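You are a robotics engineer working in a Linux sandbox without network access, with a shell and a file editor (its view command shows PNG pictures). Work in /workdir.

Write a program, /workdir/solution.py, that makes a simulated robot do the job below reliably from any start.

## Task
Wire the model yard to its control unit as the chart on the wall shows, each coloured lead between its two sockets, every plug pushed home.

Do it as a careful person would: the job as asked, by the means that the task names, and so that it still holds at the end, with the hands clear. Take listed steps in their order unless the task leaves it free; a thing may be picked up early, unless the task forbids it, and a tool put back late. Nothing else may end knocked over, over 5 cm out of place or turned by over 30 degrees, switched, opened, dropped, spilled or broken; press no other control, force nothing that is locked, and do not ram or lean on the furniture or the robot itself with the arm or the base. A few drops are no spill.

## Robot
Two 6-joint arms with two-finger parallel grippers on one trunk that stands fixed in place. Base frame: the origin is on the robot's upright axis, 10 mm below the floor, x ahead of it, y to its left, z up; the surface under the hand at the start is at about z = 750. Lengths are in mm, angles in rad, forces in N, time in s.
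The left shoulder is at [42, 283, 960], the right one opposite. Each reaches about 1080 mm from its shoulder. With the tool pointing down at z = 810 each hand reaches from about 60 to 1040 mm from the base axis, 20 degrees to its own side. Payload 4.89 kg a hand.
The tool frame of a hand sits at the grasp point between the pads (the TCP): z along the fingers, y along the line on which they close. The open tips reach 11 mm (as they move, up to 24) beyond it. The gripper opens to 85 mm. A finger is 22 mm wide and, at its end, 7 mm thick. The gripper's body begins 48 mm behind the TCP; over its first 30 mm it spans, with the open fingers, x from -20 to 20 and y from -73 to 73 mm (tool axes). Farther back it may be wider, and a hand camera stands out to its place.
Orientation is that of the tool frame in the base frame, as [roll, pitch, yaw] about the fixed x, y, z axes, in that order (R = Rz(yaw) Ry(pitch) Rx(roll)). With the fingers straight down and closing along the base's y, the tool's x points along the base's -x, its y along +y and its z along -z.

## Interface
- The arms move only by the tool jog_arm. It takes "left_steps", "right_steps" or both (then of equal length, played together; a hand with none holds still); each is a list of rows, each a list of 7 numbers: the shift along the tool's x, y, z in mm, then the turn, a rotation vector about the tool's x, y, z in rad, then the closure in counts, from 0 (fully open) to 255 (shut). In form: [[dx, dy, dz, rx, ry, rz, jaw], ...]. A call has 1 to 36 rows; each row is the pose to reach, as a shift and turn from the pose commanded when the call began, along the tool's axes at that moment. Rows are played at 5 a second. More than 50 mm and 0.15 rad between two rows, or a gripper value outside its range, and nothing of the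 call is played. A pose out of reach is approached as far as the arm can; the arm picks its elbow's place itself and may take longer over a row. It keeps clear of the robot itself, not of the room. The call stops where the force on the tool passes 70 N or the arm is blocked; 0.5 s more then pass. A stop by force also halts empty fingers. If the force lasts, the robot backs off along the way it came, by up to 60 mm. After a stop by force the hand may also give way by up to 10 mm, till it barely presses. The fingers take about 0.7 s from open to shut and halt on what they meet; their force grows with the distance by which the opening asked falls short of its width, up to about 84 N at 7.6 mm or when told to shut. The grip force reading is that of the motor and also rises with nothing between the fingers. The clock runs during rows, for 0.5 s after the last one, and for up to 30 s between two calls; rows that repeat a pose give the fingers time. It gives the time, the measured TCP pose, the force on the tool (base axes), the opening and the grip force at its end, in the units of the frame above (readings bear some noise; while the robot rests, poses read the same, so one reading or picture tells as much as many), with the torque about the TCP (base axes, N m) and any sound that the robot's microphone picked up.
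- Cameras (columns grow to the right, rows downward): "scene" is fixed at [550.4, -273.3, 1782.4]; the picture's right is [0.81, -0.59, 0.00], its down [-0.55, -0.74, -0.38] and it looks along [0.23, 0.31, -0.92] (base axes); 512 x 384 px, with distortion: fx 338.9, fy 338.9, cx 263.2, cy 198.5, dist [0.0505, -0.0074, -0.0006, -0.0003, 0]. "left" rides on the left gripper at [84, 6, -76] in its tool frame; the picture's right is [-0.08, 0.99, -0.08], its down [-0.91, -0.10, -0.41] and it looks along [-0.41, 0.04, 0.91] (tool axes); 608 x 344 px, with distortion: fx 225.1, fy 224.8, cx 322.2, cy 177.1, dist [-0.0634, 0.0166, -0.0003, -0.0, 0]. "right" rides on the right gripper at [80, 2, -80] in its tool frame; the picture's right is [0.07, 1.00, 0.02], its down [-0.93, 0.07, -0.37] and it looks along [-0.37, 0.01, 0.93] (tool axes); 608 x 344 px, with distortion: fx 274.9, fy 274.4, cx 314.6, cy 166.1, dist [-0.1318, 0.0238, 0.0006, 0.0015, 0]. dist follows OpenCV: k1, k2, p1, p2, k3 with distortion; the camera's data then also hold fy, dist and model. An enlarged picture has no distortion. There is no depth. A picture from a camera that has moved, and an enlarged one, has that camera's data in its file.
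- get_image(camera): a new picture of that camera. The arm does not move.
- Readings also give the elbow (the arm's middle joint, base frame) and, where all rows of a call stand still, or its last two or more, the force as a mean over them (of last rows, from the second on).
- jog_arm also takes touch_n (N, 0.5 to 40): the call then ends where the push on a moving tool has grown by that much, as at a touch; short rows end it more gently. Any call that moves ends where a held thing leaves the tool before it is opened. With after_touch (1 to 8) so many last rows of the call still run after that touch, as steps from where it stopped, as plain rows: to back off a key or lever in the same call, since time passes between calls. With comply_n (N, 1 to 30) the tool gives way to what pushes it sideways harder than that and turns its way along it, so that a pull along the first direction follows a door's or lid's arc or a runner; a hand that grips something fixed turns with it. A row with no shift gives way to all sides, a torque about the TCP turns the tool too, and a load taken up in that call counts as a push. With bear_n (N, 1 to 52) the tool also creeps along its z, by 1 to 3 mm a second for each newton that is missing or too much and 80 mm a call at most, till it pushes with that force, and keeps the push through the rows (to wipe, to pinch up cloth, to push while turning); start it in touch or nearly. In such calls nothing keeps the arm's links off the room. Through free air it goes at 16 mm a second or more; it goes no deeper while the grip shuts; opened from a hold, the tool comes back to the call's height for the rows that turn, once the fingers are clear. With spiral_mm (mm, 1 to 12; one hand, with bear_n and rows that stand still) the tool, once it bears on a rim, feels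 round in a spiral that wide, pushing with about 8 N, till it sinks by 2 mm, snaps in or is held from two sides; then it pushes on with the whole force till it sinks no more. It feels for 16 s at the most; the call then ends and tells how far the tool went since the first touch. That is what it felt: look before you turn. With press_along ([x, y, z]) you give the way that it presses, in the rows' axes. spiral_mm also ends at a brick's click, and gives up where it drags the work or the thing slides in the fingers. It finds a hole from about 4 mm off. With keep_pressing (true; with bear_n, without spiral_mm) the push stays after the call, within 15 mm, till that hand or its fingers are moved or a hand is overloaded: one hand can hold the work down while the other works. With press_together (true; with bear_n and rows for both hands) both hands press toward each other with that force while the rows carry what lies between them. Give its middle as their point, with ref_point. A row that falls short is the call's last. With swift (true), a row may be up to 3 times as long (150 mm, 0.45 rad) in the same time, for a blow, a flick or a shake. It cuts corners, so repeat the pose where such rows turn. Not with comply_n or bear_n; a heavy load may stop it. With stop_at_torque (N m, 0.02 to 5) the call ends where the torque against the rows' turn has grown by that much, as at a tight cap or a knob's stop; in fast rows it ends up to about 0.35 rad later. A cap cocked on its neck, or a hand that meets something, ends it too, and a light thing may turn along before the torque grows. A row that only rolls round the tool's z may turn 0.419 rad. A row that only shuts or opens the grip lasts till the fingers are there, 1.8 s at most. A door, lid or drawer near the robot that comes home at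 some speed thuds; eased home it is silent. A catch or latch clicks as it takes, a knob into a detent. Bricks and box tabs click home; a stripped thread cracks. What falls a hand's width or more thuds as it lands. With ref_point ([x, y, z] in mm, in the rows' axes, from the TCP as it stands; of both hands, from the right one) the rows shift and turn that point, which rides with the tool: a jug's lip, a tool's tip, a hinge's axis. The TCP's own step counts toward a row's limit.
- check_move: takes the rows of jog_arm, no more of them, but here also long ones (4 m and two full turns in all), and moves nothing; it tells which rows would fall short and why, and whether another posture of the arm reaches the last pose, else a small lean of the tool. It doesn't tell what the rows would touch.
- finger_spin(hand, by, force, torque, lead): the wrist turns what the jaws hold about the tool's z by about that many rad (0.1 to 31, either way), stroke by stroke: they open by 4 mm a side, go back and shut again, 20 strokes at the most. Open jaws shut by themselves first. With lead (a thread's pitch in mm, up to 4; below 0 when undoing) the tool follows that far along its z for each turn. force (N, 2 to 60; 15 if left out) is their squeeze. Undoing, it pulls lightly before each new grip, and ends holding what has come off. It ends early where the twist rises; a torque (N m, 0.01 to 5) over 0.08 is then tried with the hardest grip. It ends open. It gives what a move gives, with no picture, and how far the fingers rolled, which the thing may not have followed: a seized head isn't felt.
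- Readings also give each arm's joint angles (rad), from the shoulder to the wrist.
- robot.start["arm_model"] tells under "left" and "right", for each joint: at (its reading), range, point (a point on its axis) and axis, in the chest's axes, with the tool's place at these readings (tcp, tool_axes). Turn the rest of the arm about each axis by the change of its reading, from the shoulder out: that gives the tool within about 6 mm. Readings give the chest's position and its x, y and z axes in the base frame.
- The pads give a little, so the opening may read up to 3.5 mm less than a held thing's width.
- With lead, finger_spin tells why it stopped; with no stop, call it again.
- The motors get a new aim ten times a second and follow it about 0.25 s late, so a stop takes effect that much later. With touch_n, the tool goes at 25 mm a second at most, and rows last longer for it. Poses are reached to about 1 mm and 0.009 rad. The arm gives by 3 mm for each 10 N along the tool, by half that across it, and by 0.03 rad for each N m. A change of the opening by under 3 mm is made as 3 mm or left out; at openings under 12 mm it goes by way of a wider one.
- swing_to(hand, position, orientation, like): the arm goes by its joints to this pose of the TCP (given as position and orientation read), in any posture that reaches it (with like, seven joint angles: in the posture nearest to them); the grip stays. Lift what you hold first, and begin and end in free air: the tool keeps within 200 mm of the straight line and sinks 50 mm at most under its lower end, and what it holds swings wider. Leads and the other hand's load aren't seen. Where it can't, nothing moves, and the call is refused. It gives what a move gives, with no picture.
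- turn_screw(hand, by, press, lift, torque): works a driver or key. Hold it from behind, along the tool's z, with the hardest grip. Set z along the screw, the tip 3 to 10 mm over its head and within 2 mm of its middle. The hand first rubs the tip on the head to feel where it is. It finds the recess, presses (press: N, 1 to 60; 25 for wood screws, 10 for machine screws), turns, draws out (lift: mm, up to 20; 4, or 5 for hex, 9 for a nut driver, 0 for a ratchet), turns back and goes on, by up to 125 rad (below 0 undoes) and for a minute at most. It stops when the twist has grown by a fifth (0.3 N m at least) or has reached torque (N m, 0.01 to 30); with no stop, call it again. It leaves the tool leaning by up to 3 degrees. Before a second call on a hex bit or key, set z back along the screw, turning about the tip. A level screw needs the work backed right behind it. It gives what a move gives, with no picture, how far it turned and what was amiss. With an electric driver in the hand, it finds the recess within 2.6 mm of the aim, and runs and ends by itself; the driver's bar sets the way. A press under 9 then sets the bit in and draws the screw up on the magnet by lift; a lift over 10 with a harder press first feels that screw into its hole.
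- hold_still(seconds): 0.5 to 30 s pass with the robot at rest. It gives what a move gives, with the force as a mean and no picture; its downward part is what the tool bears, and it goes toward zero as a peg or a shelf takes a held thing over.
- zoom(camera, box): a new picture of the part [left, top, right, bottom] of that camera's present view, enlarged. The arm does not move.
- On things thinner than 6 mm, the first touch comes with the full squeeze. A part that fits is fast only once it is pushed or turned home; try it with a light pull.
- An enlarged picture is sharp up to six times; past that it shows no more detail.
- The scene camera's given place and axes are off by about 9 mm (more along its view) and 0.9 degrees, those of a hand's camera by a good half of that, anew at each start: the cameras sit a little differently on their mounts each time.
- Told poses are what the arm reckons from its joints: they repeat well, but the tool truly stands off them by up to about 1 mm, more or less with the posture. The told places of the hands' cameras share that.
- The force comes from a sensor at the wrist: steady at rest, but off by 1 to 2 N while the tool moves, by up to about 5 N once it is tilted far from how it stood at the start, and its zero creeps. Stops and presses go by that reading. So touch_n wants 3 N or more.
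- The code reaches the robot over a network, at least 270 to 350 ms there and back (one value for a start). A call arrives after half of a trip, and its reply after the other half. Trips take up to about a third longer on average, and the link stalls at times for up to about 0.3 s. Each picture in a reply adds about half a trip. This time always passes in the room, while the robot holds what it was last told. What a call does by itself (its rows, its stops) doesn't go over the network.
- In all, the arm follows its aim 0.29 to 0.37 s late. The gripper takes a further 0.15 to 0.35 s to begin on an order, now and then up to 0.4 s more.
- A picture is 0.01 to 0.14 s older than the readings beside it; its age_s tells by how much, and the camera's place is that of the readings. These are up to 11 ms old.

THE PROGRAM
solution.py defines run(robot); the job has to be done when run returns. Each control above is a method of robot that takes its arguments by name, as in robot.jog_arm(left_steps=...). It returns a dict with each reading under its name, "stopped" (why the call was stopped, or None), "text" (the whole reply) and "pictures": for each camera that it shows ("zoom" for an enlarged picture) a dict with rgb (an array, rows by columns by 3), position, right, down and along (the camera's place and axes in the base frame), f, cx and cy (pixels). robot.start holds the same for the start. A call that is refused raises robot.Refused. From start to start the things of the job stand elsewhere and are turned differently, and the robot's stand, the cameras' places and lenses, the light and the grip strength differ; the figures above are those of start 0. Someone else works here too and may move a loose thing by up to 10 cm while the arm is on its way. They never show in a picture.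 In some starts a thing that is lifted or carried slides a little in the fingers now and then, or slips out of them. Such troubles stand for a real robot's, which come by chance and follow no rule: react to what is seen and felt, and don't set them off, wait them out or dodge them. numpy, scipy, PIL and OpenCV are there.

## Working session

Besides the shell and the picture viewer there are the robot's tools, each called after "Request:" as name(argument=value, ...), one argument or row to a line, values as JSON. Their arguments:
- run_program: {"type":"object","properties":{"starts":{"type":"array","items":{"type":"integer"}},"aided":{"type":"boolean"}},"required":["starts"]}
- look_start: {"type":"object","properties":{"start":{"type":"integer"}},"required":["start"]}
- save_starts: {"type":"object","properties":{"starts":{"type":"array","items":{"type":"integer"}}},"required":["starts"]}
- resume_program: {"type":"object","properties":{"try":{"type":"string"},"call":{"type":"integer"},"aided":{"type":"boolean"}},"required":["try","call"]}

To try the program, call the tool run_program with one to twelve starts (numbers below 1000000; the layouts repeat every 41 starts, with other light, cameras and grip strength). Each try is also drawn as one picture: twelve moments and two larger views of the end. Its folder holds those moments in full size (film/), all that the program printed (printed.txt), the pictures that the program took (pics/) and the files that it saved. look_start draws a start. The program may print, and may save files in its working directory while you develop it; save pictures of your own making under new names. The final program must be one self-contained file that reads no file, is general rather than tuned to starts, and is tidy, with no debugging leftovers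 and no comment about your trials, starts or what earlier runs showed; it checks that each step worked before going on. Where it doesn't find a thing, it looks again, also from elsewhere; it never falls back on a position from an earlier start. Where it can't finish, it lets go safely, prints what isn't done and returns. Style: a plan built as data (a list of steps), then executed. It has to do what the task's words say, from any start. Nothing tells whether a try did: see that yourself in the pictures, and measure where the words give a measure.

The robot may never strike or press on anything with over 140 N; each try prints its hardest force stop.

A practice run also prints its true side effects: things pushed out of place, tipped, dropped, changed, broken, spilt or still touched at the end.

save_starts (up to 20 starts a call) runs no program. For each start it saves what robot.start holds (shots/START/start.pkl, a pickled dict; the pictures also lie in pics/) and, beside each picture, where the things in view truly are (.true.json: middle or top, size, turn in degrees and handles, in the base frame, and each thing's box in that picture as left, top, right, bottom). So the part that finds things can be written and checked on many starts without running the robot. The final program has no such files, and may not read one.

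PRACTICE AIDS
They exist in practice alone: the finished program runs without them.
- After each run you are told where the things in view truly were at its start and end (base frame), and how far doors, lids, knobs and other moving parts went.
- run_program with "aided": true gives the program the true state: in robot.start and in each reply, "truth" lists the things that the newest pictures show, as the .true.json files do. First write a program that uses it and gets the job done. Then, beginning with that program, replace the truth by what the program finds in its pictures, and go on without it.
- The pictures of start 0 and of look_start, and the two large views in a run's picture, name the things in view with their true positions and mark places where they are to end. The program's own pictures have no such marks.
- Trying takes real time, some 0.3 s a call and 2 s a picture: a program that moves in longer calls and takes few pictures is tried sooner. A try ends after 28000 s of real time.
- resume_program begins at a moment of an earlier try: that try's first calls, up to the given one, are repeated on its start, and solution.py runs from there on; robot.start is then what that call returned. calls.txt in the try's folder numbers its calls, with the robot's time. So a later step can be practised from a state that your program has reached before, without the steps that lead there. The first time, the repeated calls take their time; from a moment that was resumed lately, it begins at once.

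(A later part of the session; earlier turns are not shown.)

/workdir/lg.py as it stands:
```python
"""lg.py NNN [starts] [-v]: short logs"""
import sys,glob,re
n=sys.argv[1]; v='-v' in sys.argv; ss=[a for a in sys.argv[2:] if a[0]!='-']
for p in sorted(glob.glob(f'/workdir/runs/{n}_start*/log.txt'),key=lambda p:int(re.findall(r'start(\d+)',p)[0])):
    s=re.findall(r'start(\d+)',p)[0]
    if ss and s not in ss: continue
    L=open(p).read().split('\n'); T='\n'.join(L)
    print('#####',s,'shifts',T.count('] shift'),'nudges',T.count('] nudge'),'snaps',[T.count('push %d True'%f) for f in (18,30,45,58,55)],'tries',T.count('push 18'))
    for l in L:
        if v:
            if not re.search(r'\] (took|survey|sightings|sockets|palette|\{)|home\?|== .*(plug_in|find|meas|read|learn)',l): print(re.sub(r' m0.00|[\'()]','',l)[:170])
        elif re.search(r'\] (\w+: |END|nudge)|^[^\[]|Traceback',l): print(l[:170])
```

Request:
run_program(
  starts=[12,13,14,15,16,17,18,19,20,21,22,23],
  aided=true,
)

```text
start 12: the program ran to its end; ended at 1181 s after 588 calls; force stops 0; side effects: none; picture: runs/019_start12/film.png
truly, at the start (base frame, mm): green lead middle [643.0, 119.0, 745.0]; green plug middle [752.0, 149.0, 748.0], turned -89.0 degrees; green plug middle [753.0, 93.0, 748.0], turned -89.0 degrees; red lead middle [731.0, -53.0, 746.0]; red plug middle [825.0, 12.0, 748.0], turned -69.0 degrees; red plug middle [842.0, -40.0, 748.0], turned -70.0 degrees; yellow lead middle [710.0, -91.0, 745.0]; yellow plug middle [824.0, -120.0, 748.0], turned -114.0 degrees; yellow plug middle [790.0, -162.0, 748.0], turned -117.0 degrees; blue lead middle [624.0, -274.0, 747.0]; blue plug middle [724.0, -234.0, 748.0], turned -84.0 degrees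; blue plug middle [741.0, -292.0, 748.0], turned -93.0 degrees; orange lead middle [614.0, -294.0, 745.0]; orange plug middle [722.0, -335.0, 748.0], turned -119.0 degrees; orange plug middle [686.0, -376.0, 748.0], turned -124.0 degrees; white lead middle [643.0, -415.0, 744.0]
truly, at the end (base frame, mm): green lead middle [717.0, -305.0, 765.0]; green plug middle [833.0, -270.0, 785.0], turned -104.0 degrees; green plug middle [807.0, -388.0, 785.0], turned -104.0 degrees; red lead middle [578.0, -28.0, 756.0]; red plug middle [694.0, -29.0, 748.0], turned -35.0 degrees; red plug middle [678.0, -41.0, 748.0], turned -7.0 degrees; yellow lead middle [729.0, -303.0, 765.0]; yellow plug middle [844.0, -223.0, 784.0], turned -103.0 degrees; yellow plug middle [796.0, -434.0, 785.0], turned -105.0 degrees; blue lead middle [793.0, -2.0, 764.0]; blue plug middle [911.0, 33.0, 784.0], turned -104.0 degrees; blue plug middle [879.0, -83.0, 785.0], turned -104.0 degrees; orange lead middle [705.0, -376.0, 762.0]; orange plug middle [821.0, -317.0, 784.0], turned -104.0 degrees; orange plug middle [784.0, -481.0, 785.0], turned -104.0 degrees; white lead middle [778.0, -81.0, 765.0]

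start 13: the program ran to its end; ended at 1241 s after 590 calls; force stops 0; side effects: none; picture: runs/019_start13/film.png
truly, at the start (base frame, mm): green lead middle [528.0, 217.0, 748.0]; green plug middle [630.0, 266.0, 751.0], turned -79.0 degrees; green plug middle [641.0, 210.0, 751.0], turned -78.0 degrees; red lead middle [616.0, 167.0, 748.0]; red plug middle [728.0, 151.0, 751.0], turned -113.0 degrees; red plug middle [707.0, 99.0, 751.0], turned -113.0 degrees; yellow lead middle [550.0, -11.0, 748.0]; yellow plug middle [661.0, 51.0, 751.0], turned -67.0 degrees; yellow plug middle [649.0, -25.0, 751.0], turned -73.0 degrees; blue lead middle [609.0, -87.0, 748.0]; blue plug middle [715.0, -57.0, 751.0], turned -86.0 degrees; blue plug middle [721.0, -109.0, 751.0], turned -89.0 degrees; orange lead middle [570.0, -157.0, 748.0]; orange plug middle [682.0, -146.0, 751.0], turned -99.0 degrees; orange plug middle [673.0, -201.0, 751.0], turned -99.0 degrees; white lead middle [624.0, -302.0, 748.0]
truly, at the end (base frame, mm): green lead middle [644.0, -169.0, 768.0]; green plug middle [748.0, -108.0, 788.0], turned -90.0 degrees; green plug middle [751.0, -228.0, 787.0], turned -90.0 degrees; red lead middle [658.0, 133.0, 764.0]; red plug middle [750.0, 252.0, 787.0], turned -89.0 degrees; red plug middle [747.0, 36.0, 787.0], turned -92.0 degrees; yellow lead middle [655.0, -169.0, 768.0]; yellow plug middle [747.0, -60.0, 787.0], turned -89.0 degrees; yellow plug middle [752.0, -276.0, 787.0], turned -90.0 degrees; blue lead middle [644.0, 145.0, 765.0]; blue plug middle [750.0, 204.0, 787.0], turned -90.0 degrees; blue plug middle [747.0, 84.0, 787.0], turned -90.0 degrees; orange lead middle [649.0, -241.0, 765.0]; orange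 plug middle [748.0, -156.0, 787.0], turned -90.0 degrees; orange plug middle [752.0, -324.0, 787.0], turned -90.0 degrees; white lead middle [647.0, 73.0, 767.0]

start 14: the program ran to its end; ended at 1034 s after 517 calls; force stops 0; side effects: none; picture: runs/019_start14/film.png
truly, at the start (base frame, mm): green lead middle [517.0, 300.0, 746.0]; green plug middle [593.0, 382.0, 748.0], turned -59.0 degrees; green plug middle [623.0, 336.0, 748.0], turned -55.0 degrees; red lead middle [615.0, 328.0, 744.0]; red plug middle [727.0, 329.0, 747.0], turned -104.0 degrees; red plug middle [714.0, 274.0, 747.0], turned -104.0 degrees; yellow lead middle [570.0, 158.0, 744.0]; yellow plug middle [682.0, 153.0, 747.0], turned -107.0 degrees; yellow plug middle [666.0, 99.0, 747.0], turned -107.0 degrees; blue lead middle [580.0, 24.0, 745.0]; blue plug middle [687.0, -12.0, 747.0], turned -124.0 degrees; blue plug middle [655.0, -59.0, 748.0], turned -123.0 degrees; orange lead middle [641.0, -62.0, 744.0]; orange plug middle [752.0, -46.0, 747.0], turned -98.0 degrees; orange plug middle [745.0, -101.0, 747.0], turned -98.0 degrees; white lead middle [618.0, -255.0, 744.0]
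truly, at the end (base frame, mm): green lead middle [673.0, -84.0, 762.0]; green plug middle [770.0, -16.0, 783.0], turned -86.0 degrees; green plug middle [784.0, -133.0, 783.0], turned -86.0 degrees; red lead middle [660.0, 223.0, 760.0]; red plug middle [748.0, 335.0, 783.0], turned -86.0 degrees; red plug middle [759.0, 124.0, 783.0], turned -86.0 degrees; yellow lead middle [683.0, -82.0, 763.0]; yellow plug middle [767.0, 30.0, 784.0], turned -85.0 degrees; yellow plug middle [788.0, -179.0, 783.0], turned -86.0 degrees; blue lead middle [649.0, 225.0, 761.0]; blue plug middle [752.0, 288.0, 783.0], turned -85.0 degrees; blue plug middle [755.0, 171.0, 783.0], turned -86.0 degrees; orange lead middle [682.0, -153.0, 761.0]; orange plug middle [774.0, -63.0, 783.0], turned -85.0 degrees; orange plug middle [792.0, -226.0, 783.0], turned -86.0 degrees; white lead middle [658.0, 152.0, 762.0]

start 15: the program ran to its end; ended at 987 s after 494 calls; force stops 0; side effects: none; picture: runs/019_start15/film.png
truly, at the start (base frame, mm): green lead middle [609.0, 182.0, 750.0]; green plug middle [717.0, 211.0, 753.0], turned -90.0 degrees; green plug middle [717.0, 155.0, 753.0], turned -90.0 degrees; red lead middle [612.0, 86.0, 750.0]; red plug middle [724.0, 82.0, 753.0], turned -106.0 degrees; red plug middle [709.0, 28.0, 753.0], turned -106.0 degrees; yellow lead middle [654.0, -88.0, 750.0]; yellow plug middle [760.0, -51.0, 753.0], turned -85.0 degrees; yellow plug middle [765.0, -107.0, 753.0], turned -86.0 degrees; blue lead middle [601.0, -180.0, 750.0]; blue plug middle [709.0, -146.0, 753.0], turned -87.0 degrees; blue plug middle [711.0, -202.0, 753.0], turned -87.0 degrees; orange lead middle [559.0, -291.0, 750.0]; orange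 plug middle [668.0, -262.0, 753.0], turned -90.0 degrees; orange plug middle [668.0, -318.0, 753.0], turned -90.0 degrees; white lead middle [634.0, -388.0, 750.0]
truly, at the end (base frame, mm): green lead middle [690.0, -239.0, 769.0]; green plug middle [800.0, -194.0, 789.0], turned -98.0 degrees; green plug middle [788.0, -311.0, 789.0], turned -98.0 degrees; red lead middle [744.0, 66.0, 768.0]; red plug middle [855.0, 156.0, 789.0], turned -98.0 degrees; red plug middle [820.0, -53.0, 789.0], turned -99.0 degrees; yellow lead middle [700.0, -240.0, 769.0]; yellow plug middle [806.0, -147.0, 789.0], turned -98.0 degrees; yellow plug middle [781.0, -358.0, 789.0], turned -99.0 degrees; blue lead middle [735.0, 70.0, 769.0]; blue plug middle [849.0, 109.0, 789.0], turned -98.0 degrees; blue plug middle [827.0, -7.0, 789.0], turned -98.0 degrees; orange lead middle [684.0, -309.0, 767.0]; orange plug middle [793.0, -241.0, 789.0], turned -98.0 degrees; orange plug middle [775.0, -405.0, 789.0], turned -98.0 degrees; white lead middle [727.0, -4.0, 770.0]

start 16: the program ran to its end; ended at 1029 s after 502 calls; force stops 0; side effects: none; picture: runs/019_start16/film.png
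truly, at the start (base frame, mm): green lead middle [615.0, 248.0, 750.0]; green plug middle [719.0, 202.0, 753.0], turned -128.0 degrees; green plug middle [684.0, 157.0, 753.0], turned -128.0 degrees; red lead middle [696.0, 155.0, 749.0]; red plug middle [806.0, 128.0, 753.0], turned -118.0 degrees; red plug middle [780.0, 79.0, 753.0], turned -118.0 degrees; yellow lead middle [635.0, -23.0, 749.0]; yellow plug middle [748.0, -19.0, 753.0], turned -102.0 degrees; yellow plug middle [736.0, -74.0, 753.0], turned -102.0 degrees; blue lead middle [649.0, -196.0, 752.0]; blue plug middle [745.0, -133.0, 753.0], turned -70.0 degrees; blue plug middle [762.0, -187.0, 753.0], turned -69.0 degrees; orange lead middle [680.0, -206.0, 749.0]; orange plug middle [777.0, -259.0, 753.0], turned -133.0 degrees; orange plug middle [742.0, -305.0, 753.0], turned -134.0 degrees; white lead middle [558.0, -317.0, 749.0]
truly, at the end (base frame, mm): green lead middle [692.0, -252.0, 769.0]; green plug middle [806.0, -209.0, 791.0], turned -99.0 degrees; green plug middle [786.0, -332.0, 791.0], turned -99.0 degrees; red lead middle [756.0, 65.0, 767.0]; red plug middle [866.0, 161.0, 791.0], turned -99.0 degrees; red plug middle [830.0, -61.0, 791.0], turned -99.0 degrees; yellow lead middle [703.0, -256.0, 770.0]; yellow plug middle [814.0, -160.0, 791.0], turned -98.0 degrees; yellow plug middle [778.0, -381.0, 791.0], turned -100.0 degrees; blue lead middle [744.0, 68.0, 768.0]; blue plug middle [858.0, 112.0, 791.0], turned -99.0 degrees; blue plug middle [838.0, -11.0, 791.0], turned -99.0 degrees; orange lead middle [685.0, -328.0, 768.0]; orange plug middle [798.0, -258.0, 791.0], turned -99.0 degrees; orange plug middle [770.0, -431.0, 791.0], turned -100.0 degrees;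 white lead middle [736.0, -8.0, 770.0]

start 17: the program ran to its end; ended at 1153 s after 547 calls; force stops 0; side effects: none; picture: runs/019_start17/film.png
truly, at the start (base frame, mm): green lead middle [649.0, 313.0, 741.0]; green plug middle [757.0, 347.0, 744.0], turned -87.0 degrees; green plug middle [760.0, 291.0, 744.0], turned -87.0 degrees; red lead middle [615.0, 126.0, 742.0]; red plug middle [726.0, 152.0, 744.0], turned -94.0 degrees; red plug middle [722.0, 85.0, 744.0], turned -94.0 degrees; yellow lead middle [705.0, 94.0, 741.0]; yellow plug middle [795.0, 158.0, 744.0], turned -72.0 degrees; yellow plug middle [820.0, 106.0, 744.0], turned -69.0 degrees; blue lead middle [713.0, -99.0, 741.0]; blue plug middle [809.0, -41.0, 744.0], turned -71.0 degrees; blue plug middle [827.0, -94.0, 744.0], turned -71.0 degrees; orange lead middle [739.0, -175.0, 742.0]; orange plug middle [851.0, -158.0, 744.0], turned -95.0 degrees; orange plug middle [844.0, -213.0, 744.0], turned -98.0 degrees; white lead middle [764.0, -303.0, 741.0]
truly, at the end (base frame, mm): green lead middle [795.0, -144.0, 761.0]; green plug middle [887.0, -65.0, 782.0], turned -80.0 degrees; green plug middle [910.0, -185.0, 782.0], turned -80.0 degrees; red lead middle [751.0, 170.0, 763.0]; red plug middle [823.0, 299.0, 782.0], turned -160.0 degrees; red plug middle [860.0, 81.0, 783.0], turned -22.0 degrees; yellow lead middle [806.0, -142.0, 761.0]; yellow plug middle [878.0, -16.0, 782.0], turned -79.0 degrees; yellow plug middle [919.0, -234.0, 782.0], turned -80.0 degrees; blue lead middle [738.0, 169.0, 761.0]; blue plug middle [831.0, 250.0, 782.0], turned -79.0 degrees; blue plug middle [852.0, 129.0, 782.0], turned -80.0 degrees; orange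 lead middle [813.0, -216.0, 758.0]; orange plug middle [895.0, -113.0, 782.0], turned -80.0 degrees; orange plug middle [928.0, -282.0, 782.0], turned -80.0 degrees; white lead middle [754.0, 101.0, 764.0]

start 18: the program ran to its end; ended at 1039 s after 502 calls; force stops 0; side effects: none; picture: runs/019_start18/film.png
truly, at the start (base frame, mm): green lead middle [800.0, 76.0, 751.0]; green plug middle [906.0, 115.0, 755.0], turned -84.0 degrees; green plug middle [912.0, 60.0, 755.0], turned -84.0 degrees; red lead middle [648.0, -20.0, 751.0]; red plug middle [758.0, 4.0, 755.0], turned -92.0 degrees; red plug middle [757.0, -52.0, 755.0], turned -92.0 degrees; yellow lead middle [736.0, -122.0, 751.0]; yellow plug middle [848.0, -102.0, 755.0], turned -94.0 degrees; yellow plug middle [844.0, -158.0, 755.0], turned -94.0 degrees; blue lead middle [647.0, -185.0, 751.0]; blue plug middle [760.0, -177.0, 755.0], turned -101.0 degrees; blue plug middle [749.0, -232.0, 755.0], turned -101.0 degrees; orange lead middle [644.0, -276.0, 751.0]; orange plug middle [757.0, -290.0, 755.0], turned -111.0 degrees; orange plug middle [736.0, -342.0, 755.0], turned -111.0 degrees; white lead middle [669.0, -415.0, 751.0]
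truly, at the end (base frame, mm): green lead middle [729.0, -312.0, 771.0]; green plug middle [845.0, -278.0, 792.0], turned -104.0 degrees; green plug middle [816.0, -398.0, 792.0], turned -103.0 degrees; red lead middle [817.0, -2.0, 770.0]; red plug middle [934.0, 84.0, 792.0], turned -103.0 degrees; red plug middle [881.0, -133.0, 793.0], turned -105.0 degrees; yellow lead middle [739.0, -316.0, 772.0]; yellow plug middle [857.0, -230.0, 792.0], turned -103.0 degrees; yellow plug middle [805.0, -446.0, 793.0], turned -104.0 degrees; blue lead middle [820.0, 0.0, 773.0]; blue plug middle [892.0, -85.0, 793.0], turned -104.0 degrees; blue plug middle [922.0, 36.0, 792.0], turned -103.0 degrees; orange lead middle [715.0, -387.0, 769.0]; orange plug middle [833.0, -326.0, 792.0], turned -103.0 degrees; orange plug middle [793.0, -495.0, 792.0], turned -104.0 degrees; white lead middle [792.0, -73.0, 770.0]

start 19: the program ran to its end; ended at 1023 s after 501 calls; force stops 0; side effects: none; picture: runs/019_start19/film.png
truly, at the start (base frame, mm): green lead middle [608.0, 132.0, 747.0]; green plug middle [719.0, 145.0, 750.0], turned -99.0 degrees; green plug middle [712.0, 89.0, 750.0], turned -98.0 degrees; red lead middle [733.0, 148.0, 747.0]; red plug middle [842.0, 118.0, 750.0], turned -120.0 degrees; red plug middle [814.0, 70.0, 750.0], turned -120.0 degrees; yellow lead middle [679.0, -66.0, 747.0]; yellow plug middle [791.0, -65.0, 750.0], turned -104.0 degrees; yellow plug middle [778.0, -119.0, 750.0], turned -104.0 degrees; blue lead middle [588.0, -240.0, 749.0]; blue plug middle [676.0, -168.0, 750.0], turned -67.0 degrees; blue plug middle [697.0, -222.0, 750.0], turned -65.0 degrees; orange lead middle [620.0, -226.0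, 747.0]; orange plug middle [718.0, -279.0, 750.0], turned -133.0 degrees; orange plug middle [680.0, -321.0, 750.0], turned -130.0 degrees; white lead middle [601.0, -426.0, 747.0]
truly, at the end (base frame, mm): green lead middle [694.0, -269.0, 765.0]; green plug middle [804.0, -231.0, 785.0], turned -100.0 degrees; green plug middle [790.0, -346.0, 785.0], turned -100.0 degrees; red lead middle [758.0, 28.0, 763.0]; red plug middle [872.0, 112.0, 785.0], turned -100.0 degrees; red plug middle [829.0, -93.0, 785.0], turned -100.0 degrees; yellow lead middle [703.0, -273.0, 765.0]; yellow plug middle [813.0, -185.0, 785.0], turned -100.0 degrees; yellow plug middle [781.0, -392.0, 785.0], turned -101.0 degrees; blue lead middle [747.0, 29.0, 766.0]; blue plug middle [864.0, 66.0, 785.0], turned -100.0 degrees; blue plug middle [837.0, -47.0, 785.0], turned -100.0 degrees; orange lead middle [685.0, -340.0, 763.0]; orange plug middle [796.0, -277.0, 785.0], turned -100.0 degrees; orange plug middle [773.0, -438.0, 785.0], turned -100.0 degrees; white lead middle [738.0, -40.0, 767.0]

start 20: the program ran to its end; ended at 1105 s after 554 calls; force stops 0; side effects: none; picture: runs/019_start20/film.png
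truly, at the start (base frame, mm): green lead middle [604.0, 257.0, 752.0]; green plug middle [717.0, 263.0, 755.0], turned -102.0 degrees; green plug middle [706.0, 208.0, 755.0], turned -102.0 degrees; red lead middle [647.0, 126.0, 752.0]; red plug middle [756.0, 159.0, 755.0], turned -88.0 degrees; red plug middle [758.0, 103.0, 755.0], turned -88.0 degrees; yellow lead middle [574.0, 47.0, 752.0]; yellow plug middle [685.0, 26.0, 755.0], turned -115.0 degrees; yellow plug middle [662.0, -25.0, 755.0], turned -115.0 degrees; blue lead middle [674.0, -74.0, 752.0]; blue plug middle [786.0, -92.0, 755.0], turned -114.0 degrees; blue plug middle [764.0, -143.0, 755.0], turned -114.0 degrees; orange lead middle [653.0, -223.0, 753.0]; orange plug middle [765.0, -209.0, 755.0], turned -98.0 degrees; orange plug middle [757.0, -265.0, 755.0], turned -98.0 degrees; white lead middle [567.0, -231.0, 752.0]
truly, at the end (base frame, mm): green lead middle [697.0, -171.0, 772.0]; green plug middle [796.0, -103.0, 793.0], turned -86.0 degrees; green plug middle [807.0, -225.0, 793.0], turned -86.0 degrees; red lead middle [685.0, 146.0, 770.0]; red plug middle [771.0, 263.0, 793.0], turned -85.0 degrees; red plug middle [786.0, 43.0, 793.0], turned -86.0 degrees; yellow lead middle [708.0, -172.0, 773.0]; yellow plug middle [793.0, -55.0, 793.0], turned -86.0 degrees; yellow plug middle [811.0, -274.0, 793.0], turned -87.0 degrees; blue lead middle [674.0, 145.0, 770.0]; blue plug middle [775.0, 214.0, 793.0], turned -86.0 degrees; blue plug middle [782.0, 92.0, 793.0], turned -86.0 degrees; orange lead middle [707.0, -245.0, 770.0]; orange plug middle [800.0, -152.0, 793.0], turned -86.0 degrees; orange plug middle [814.0, -323.0, 793.0], turned -86.0 degrees; white lead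 middle [683.0, 72.0, 771.0]

start 21: the program ran to its end; ended at 1202 s after 606 calls; force stops 0; side effects: none; picture: runs/019_start21/film.png
truly, at the start (base frame, mm): green lead middle [597.0, 118.0, 743.0]; green plug middle [704.0, 151.0, 746.0], turned -87.0 degrees; green plug middle [707.0, 95.0, 746.0], turned -87.0 degrees; red lead middle [696.0, 70.0, 742.0]; red plug middle [812.0, 75.0, 746.0], turned -132.0 degrees; red plug middle [775.0, 33.0, 746.0], turned -132.0 degrees; yellow lead middle [662.0, -125.0, 744.0]; yellow plug middle [772.0, -84.0, 746.0], turned -81.0 degrees; yellow plug middle [766.0, -132.0, 746.0], turned -77.0 degrees; blue lead middle [615.0, -200.0, 744.0]; blue plug middle [716.0, -191.0, 746.0], turned -108.0 degrees; blue plug middle [726.0, -243.0, 746.0], turned -99.0 degrees; orange lead middle [535.0, -305.0, 744.0]; orange plug middle [639.0, -259.0, 746.0], turned -77.0 degrees; orange plug middle [647.0, -314.0, 746.0], turned -80.0 degrees; white lead middle [538.0, -380.0, 743.0]
truly, at the end (base frame, mm): green lead middle [705.0, -249.0, 763.0]; green plug middle [805.0, -231.0, 782.0], turned -101.0 degrees; green plug middle [788.0, -348.0, 782.0], turned -102.0 degrees; red lead middle [761.0, 15.0, 761.0]; red plug middle [872.0, 119.0, 782.0], turned -100.0 degrees; red plug middle [830.0, -91.0, 782.0], turned -100.0 degrees; yellow lead middle [737.0, -267.0, 779.0]; yellow plug middle [813.0, -185.0, 782.0], turned -100.0 degrees; yellow plug middle [779.0, -396.0, 783.0], turned -100.0 degrees; blue lead middle [748.0, 33.0, 761.0]; blue plug middle [864.0, 72.0, 782.0], turned -100.0 degrees; blue plug middle [838.0, -44.0, 782.0], turned -100.0 degrees; orange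 lead middle [689.0, -333.0, 767.0]; orange plug middle [796.0, -278.0, 782.0], turned -100.0 degrees; orange plug middle [771.0, -442.0, 782.0], turned -20.0 degrees; white lead middle [738.0, -36.0, 763.0]

start 22: the program ran to its end; ended at 968 s after 466 calls; force stops 0; side effects: none; picture: runs/019_start22/film.png
truly, at the start (base frame, mm): green lead middle [660.0, 353.0, 745.0]; green plug middle [773.0, 358.0, 748.0], turned -102.0 degrees; green plug middle [761.0, 303.0, 748.0], turned -102.0 degrees; red lead middle [582.0, 165.0, 745.0]; red plug middle [693.0, 189.0, 748.0], turned -93.0 degrees; red plug middle [690.0, 133.0, 748.0], turned -93.0 degrees; yellow lead middle [672.0, 149.0, 749.0]; yellow plug middle [784.0, 134.0, 748.0], turned -115.0 degrees; yellow plug middle [760.0, 83.0, 748.0], turned -115.0 degrees; blue lead middle [585.0, -4.0, 745.0]; blue plug middle [688.0, 41.0, 748.0], turned -81.0 degrees; blue plug middle [697.0, -14.0, 748.0], turned -81.0 degrees; orange lead middle [675.0, -113.0, 745.0]; orange plug middle [762.0, -41.0, 748.0], turned -65.0 degrees; orange plug middle [786.0, -92.0, 748.0], turned -65.0 degrees; white lead middle [571.0, -337.0, 745.0]
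truly, at the end (base frame, mm): green lead middle [712.0, -149.0, 764.0]; green plug middle [817.0, -91.0, 785.0], turned -92.0 degrees; green plug middle [817.0, -212.0, 785.0], turned -92.0 degrees; red lead middle [732.0, 165.0, 763.0]; red plug middle [831.0, 270.0, 785.0], turned -91.0 degrees; red plug middle [821.0, 53.0, 785.0], turned -92.0 degrees; yellow lead middle [723.0, -153.0, 764.0]; yellow plug middle [819.0, -43.0, 785.0], turned -91.0 degrees; yellow plug middle [815.0, -260.0, 785.0], turned -92.0 degrees; blue lead middle [721.0, 167.0, 763.0]; blue plug middle [830.0, 222.0, 785.0], turned -92.0 degrees; blue plug middle [823.0, 101.0, 785.0], turned -92.0 degrees; orange lead middle [748.0, -244.0, 771.0]; orange plug middle [816.0, -140.0, 785.0], turned -91.0 degrees; orange plug middle [813.0, -307.0, 785.0], turned 87.0 degrees; white lead middle [722.0, 93.0, 765.0]

start 23: the program ran to its end; ended at 1040 s after 494 calls; force stops 0; side effects: none; picture: runs/019_start23/film.png
truly, at the start (base frame, mm): green lead middle [759.0, 189.0, 747.0]; green plug middle [872.0, 178.0, 751.0], turned -110.0 degrees; green plug middle [853.0, 126.0, 751.0], turned -110.0 degrees; red lead middle [689.0, 43.0, 748.0]; red plug middle [802.0, 83.0, 751.0], turned -83.0 degrees; red plug middle [793.0, 29.0, 751.0], turned -79.0 degrees; yellow lead middle [707.0, -18.0, 748.0]; yellow plug middle [821.0, -18.0, 751.0], turned -100.0 degrees; yellow plug middle [807.0, -70.0, 751.0], turned -106.0 degrees; blue lead middle [724.0, -143.0, 747.0]; blue plug middle [837.0, -157.0, 751.0], turned -111.0 degrees; blue plug middle [816.0, -209.0, 751.0], turned -111.0 degrees; orange lead middle [657.0, -209.0, 747.0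]; orange plug middle [763.0, -249.0, 751.0], turned -125.0 degrees; orange plug middle [730.0, -295.0, 751.0], turned -125.0 degrees; white lead middle [632.0, -446.0, 747.0]
truly, at the end (base frame, mm): green lead middle [744.0, -237.0, 767.0]; green plug middle [856.0, -192.0, 788.0], turned -98.0 degrees; green plug middle [840.0, -315.0, 788.0], turned -98.0 degrees; red lead middle [800.0, 78.0, 766.0]; red plug middle [909.0, 175.0, 788.0], turned -98.0 degrees; red plug middle [877.0, -45.0, 788.0], turned -98.0 degrees; yellow lead middle [755.0, -241.0, 768.0]; yellow plug middle [863.0, -143.0, 788.0], turned -97.0 degrees; yellow plug middle [833.0, -363.0, 788.0], turned -99.0 degrees; blue lead middle [789.0, 80.0, 766.0]; blue plug middle [902.0, 126.0, 788.0], turned -98.0 degrees; blue plug middle [884.0, 4.0, 788.0], turned -98.0 degrees; orange lead middle [738.0, -313.0, 765.0]; orange plug middle [849.0, -241.0, 788.0], turned -98.0 degrees; orange plug middle [827.0, -413.0, 788.0], turned -98.0 degrees; white lead middle [782.0, 6.0, 768.0]
```

```bash
cd /workdir; python lg.py 019 | cut -c1-120
```

```text
##### 12 shifts 10 nudges 2 snaps [0, 0, 7, 3, 0] tries 10
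[227] nudge red left o288 s178 a0 m0.00 [-17.5   -30.311   0.   ]
[240] nudge red left o261 s149 a10 m0.00 [-17.5   -30.311   0.   ]
[253] plug_in: no red plug lies free
[324] fetch: the red cord lies free nowhere
[330] fetch: the red cord lies free nowhere
[336] set_aside: the red cord lies free nowhere
[342] set_aside: the red cord lies free nowhere
[348] set_aside: the red cord lies free nowhere
[547] fetch: the red cord lies free nowhere
[553] fetch: the red cord lies free nowhere
[559] fetch: the red cord lies free nowhere
[565] fetch: the red cord lies free nowhere
[571] fetch: the red cord lies free nowhere
[577] fetch: the red cord lies free nowhere
[588] END 1181.0 10 True Counter({None: 578, 'snap': 10})
##### 13 shifts 11 nudges 0 snaps [0, 5, 8, 0, 0] tries 13
[157] plug_in: no red plug lies free
[590] END 1240.8 12 True Counter({None: 576, 'snap': 13, 'pop': 1})
##### 14 shifts 10 nudges 0 snaps [0, 0, 8, 4, 0] tries 12
[517] END 1033.4 12 True Counter({None: 505, 'snap': 12})
##### 15 shifts 8 nudges 1 snaps [5, 7, 0, 0, 0] tries 13
[445] nudge green right o198 s-73 a-63 m0.00 [-35.   0.   0.]
[494] END 987.2 12 True Counter({None: 482, 'snap': 12})
##### 16 shifts 10 nudges 0 snaps [8, 4, 0, 0, 0] tries 12
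[502] END 1028.9 12 True Counter({None: 490, 'snap': 12})
##### 17 shifts 10 nudges 0 snaps [0, 4, 8, 0, 0] tries 13
[460] plug_in: the fingers came down on something
[547] END 1152.9 12 True Counter({None: 535, 'snap': 12})
##### 18 shifts 8 nudges 0 snaps [2, 10, 0, 0, 0] tries 13
[502] END 1038.4 12 True Counter({None: 490, 'snap': 12})
##### 19 shifts 10 nudges 0 snaps [12, 0, 0, 0, 0] tries 12
[501] END 1023.2 12 True Counter({None: 489, 'snap': 12})
##### 20 shifts 9 nudges 0 snaps [0, 0, 11, 1, 0] tries 15
[554] END 1104.5 12 True Counter({None: 542, 'snap': 12})
##### 21 shifts 11 nudges 1 snaps [5, 7, 0, 0, 0] tries 12
[106] fetch: the orange cord cannot be gripped where it was seen
[134] plug_in: no orange plug lies free
[162] plug_in: no orange plug lies free
[503] plug_in: the fingers came down on something
[550] plug_in: the fingers shut on 3.2 mm
[564] nudge orange right o107 s-254 a24 m0.00 [-60.   0.   0.]
[606] END 1201.8 12 True Counter({None: 594, 'snap': 12})
##### 22 shifts 7 nudges 0 snaps [4, 8, 0, 0, 0] tries 12
[466] END 968.3 12 True Counter({None: 454, 'snap': 12})
##### 23 shifts 10 nudges 0 snaps [0, 11, 1, 0, 0] tries 12
[494] END 1039.7 12 True Counter({None: 482, 'snap': 12})
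```

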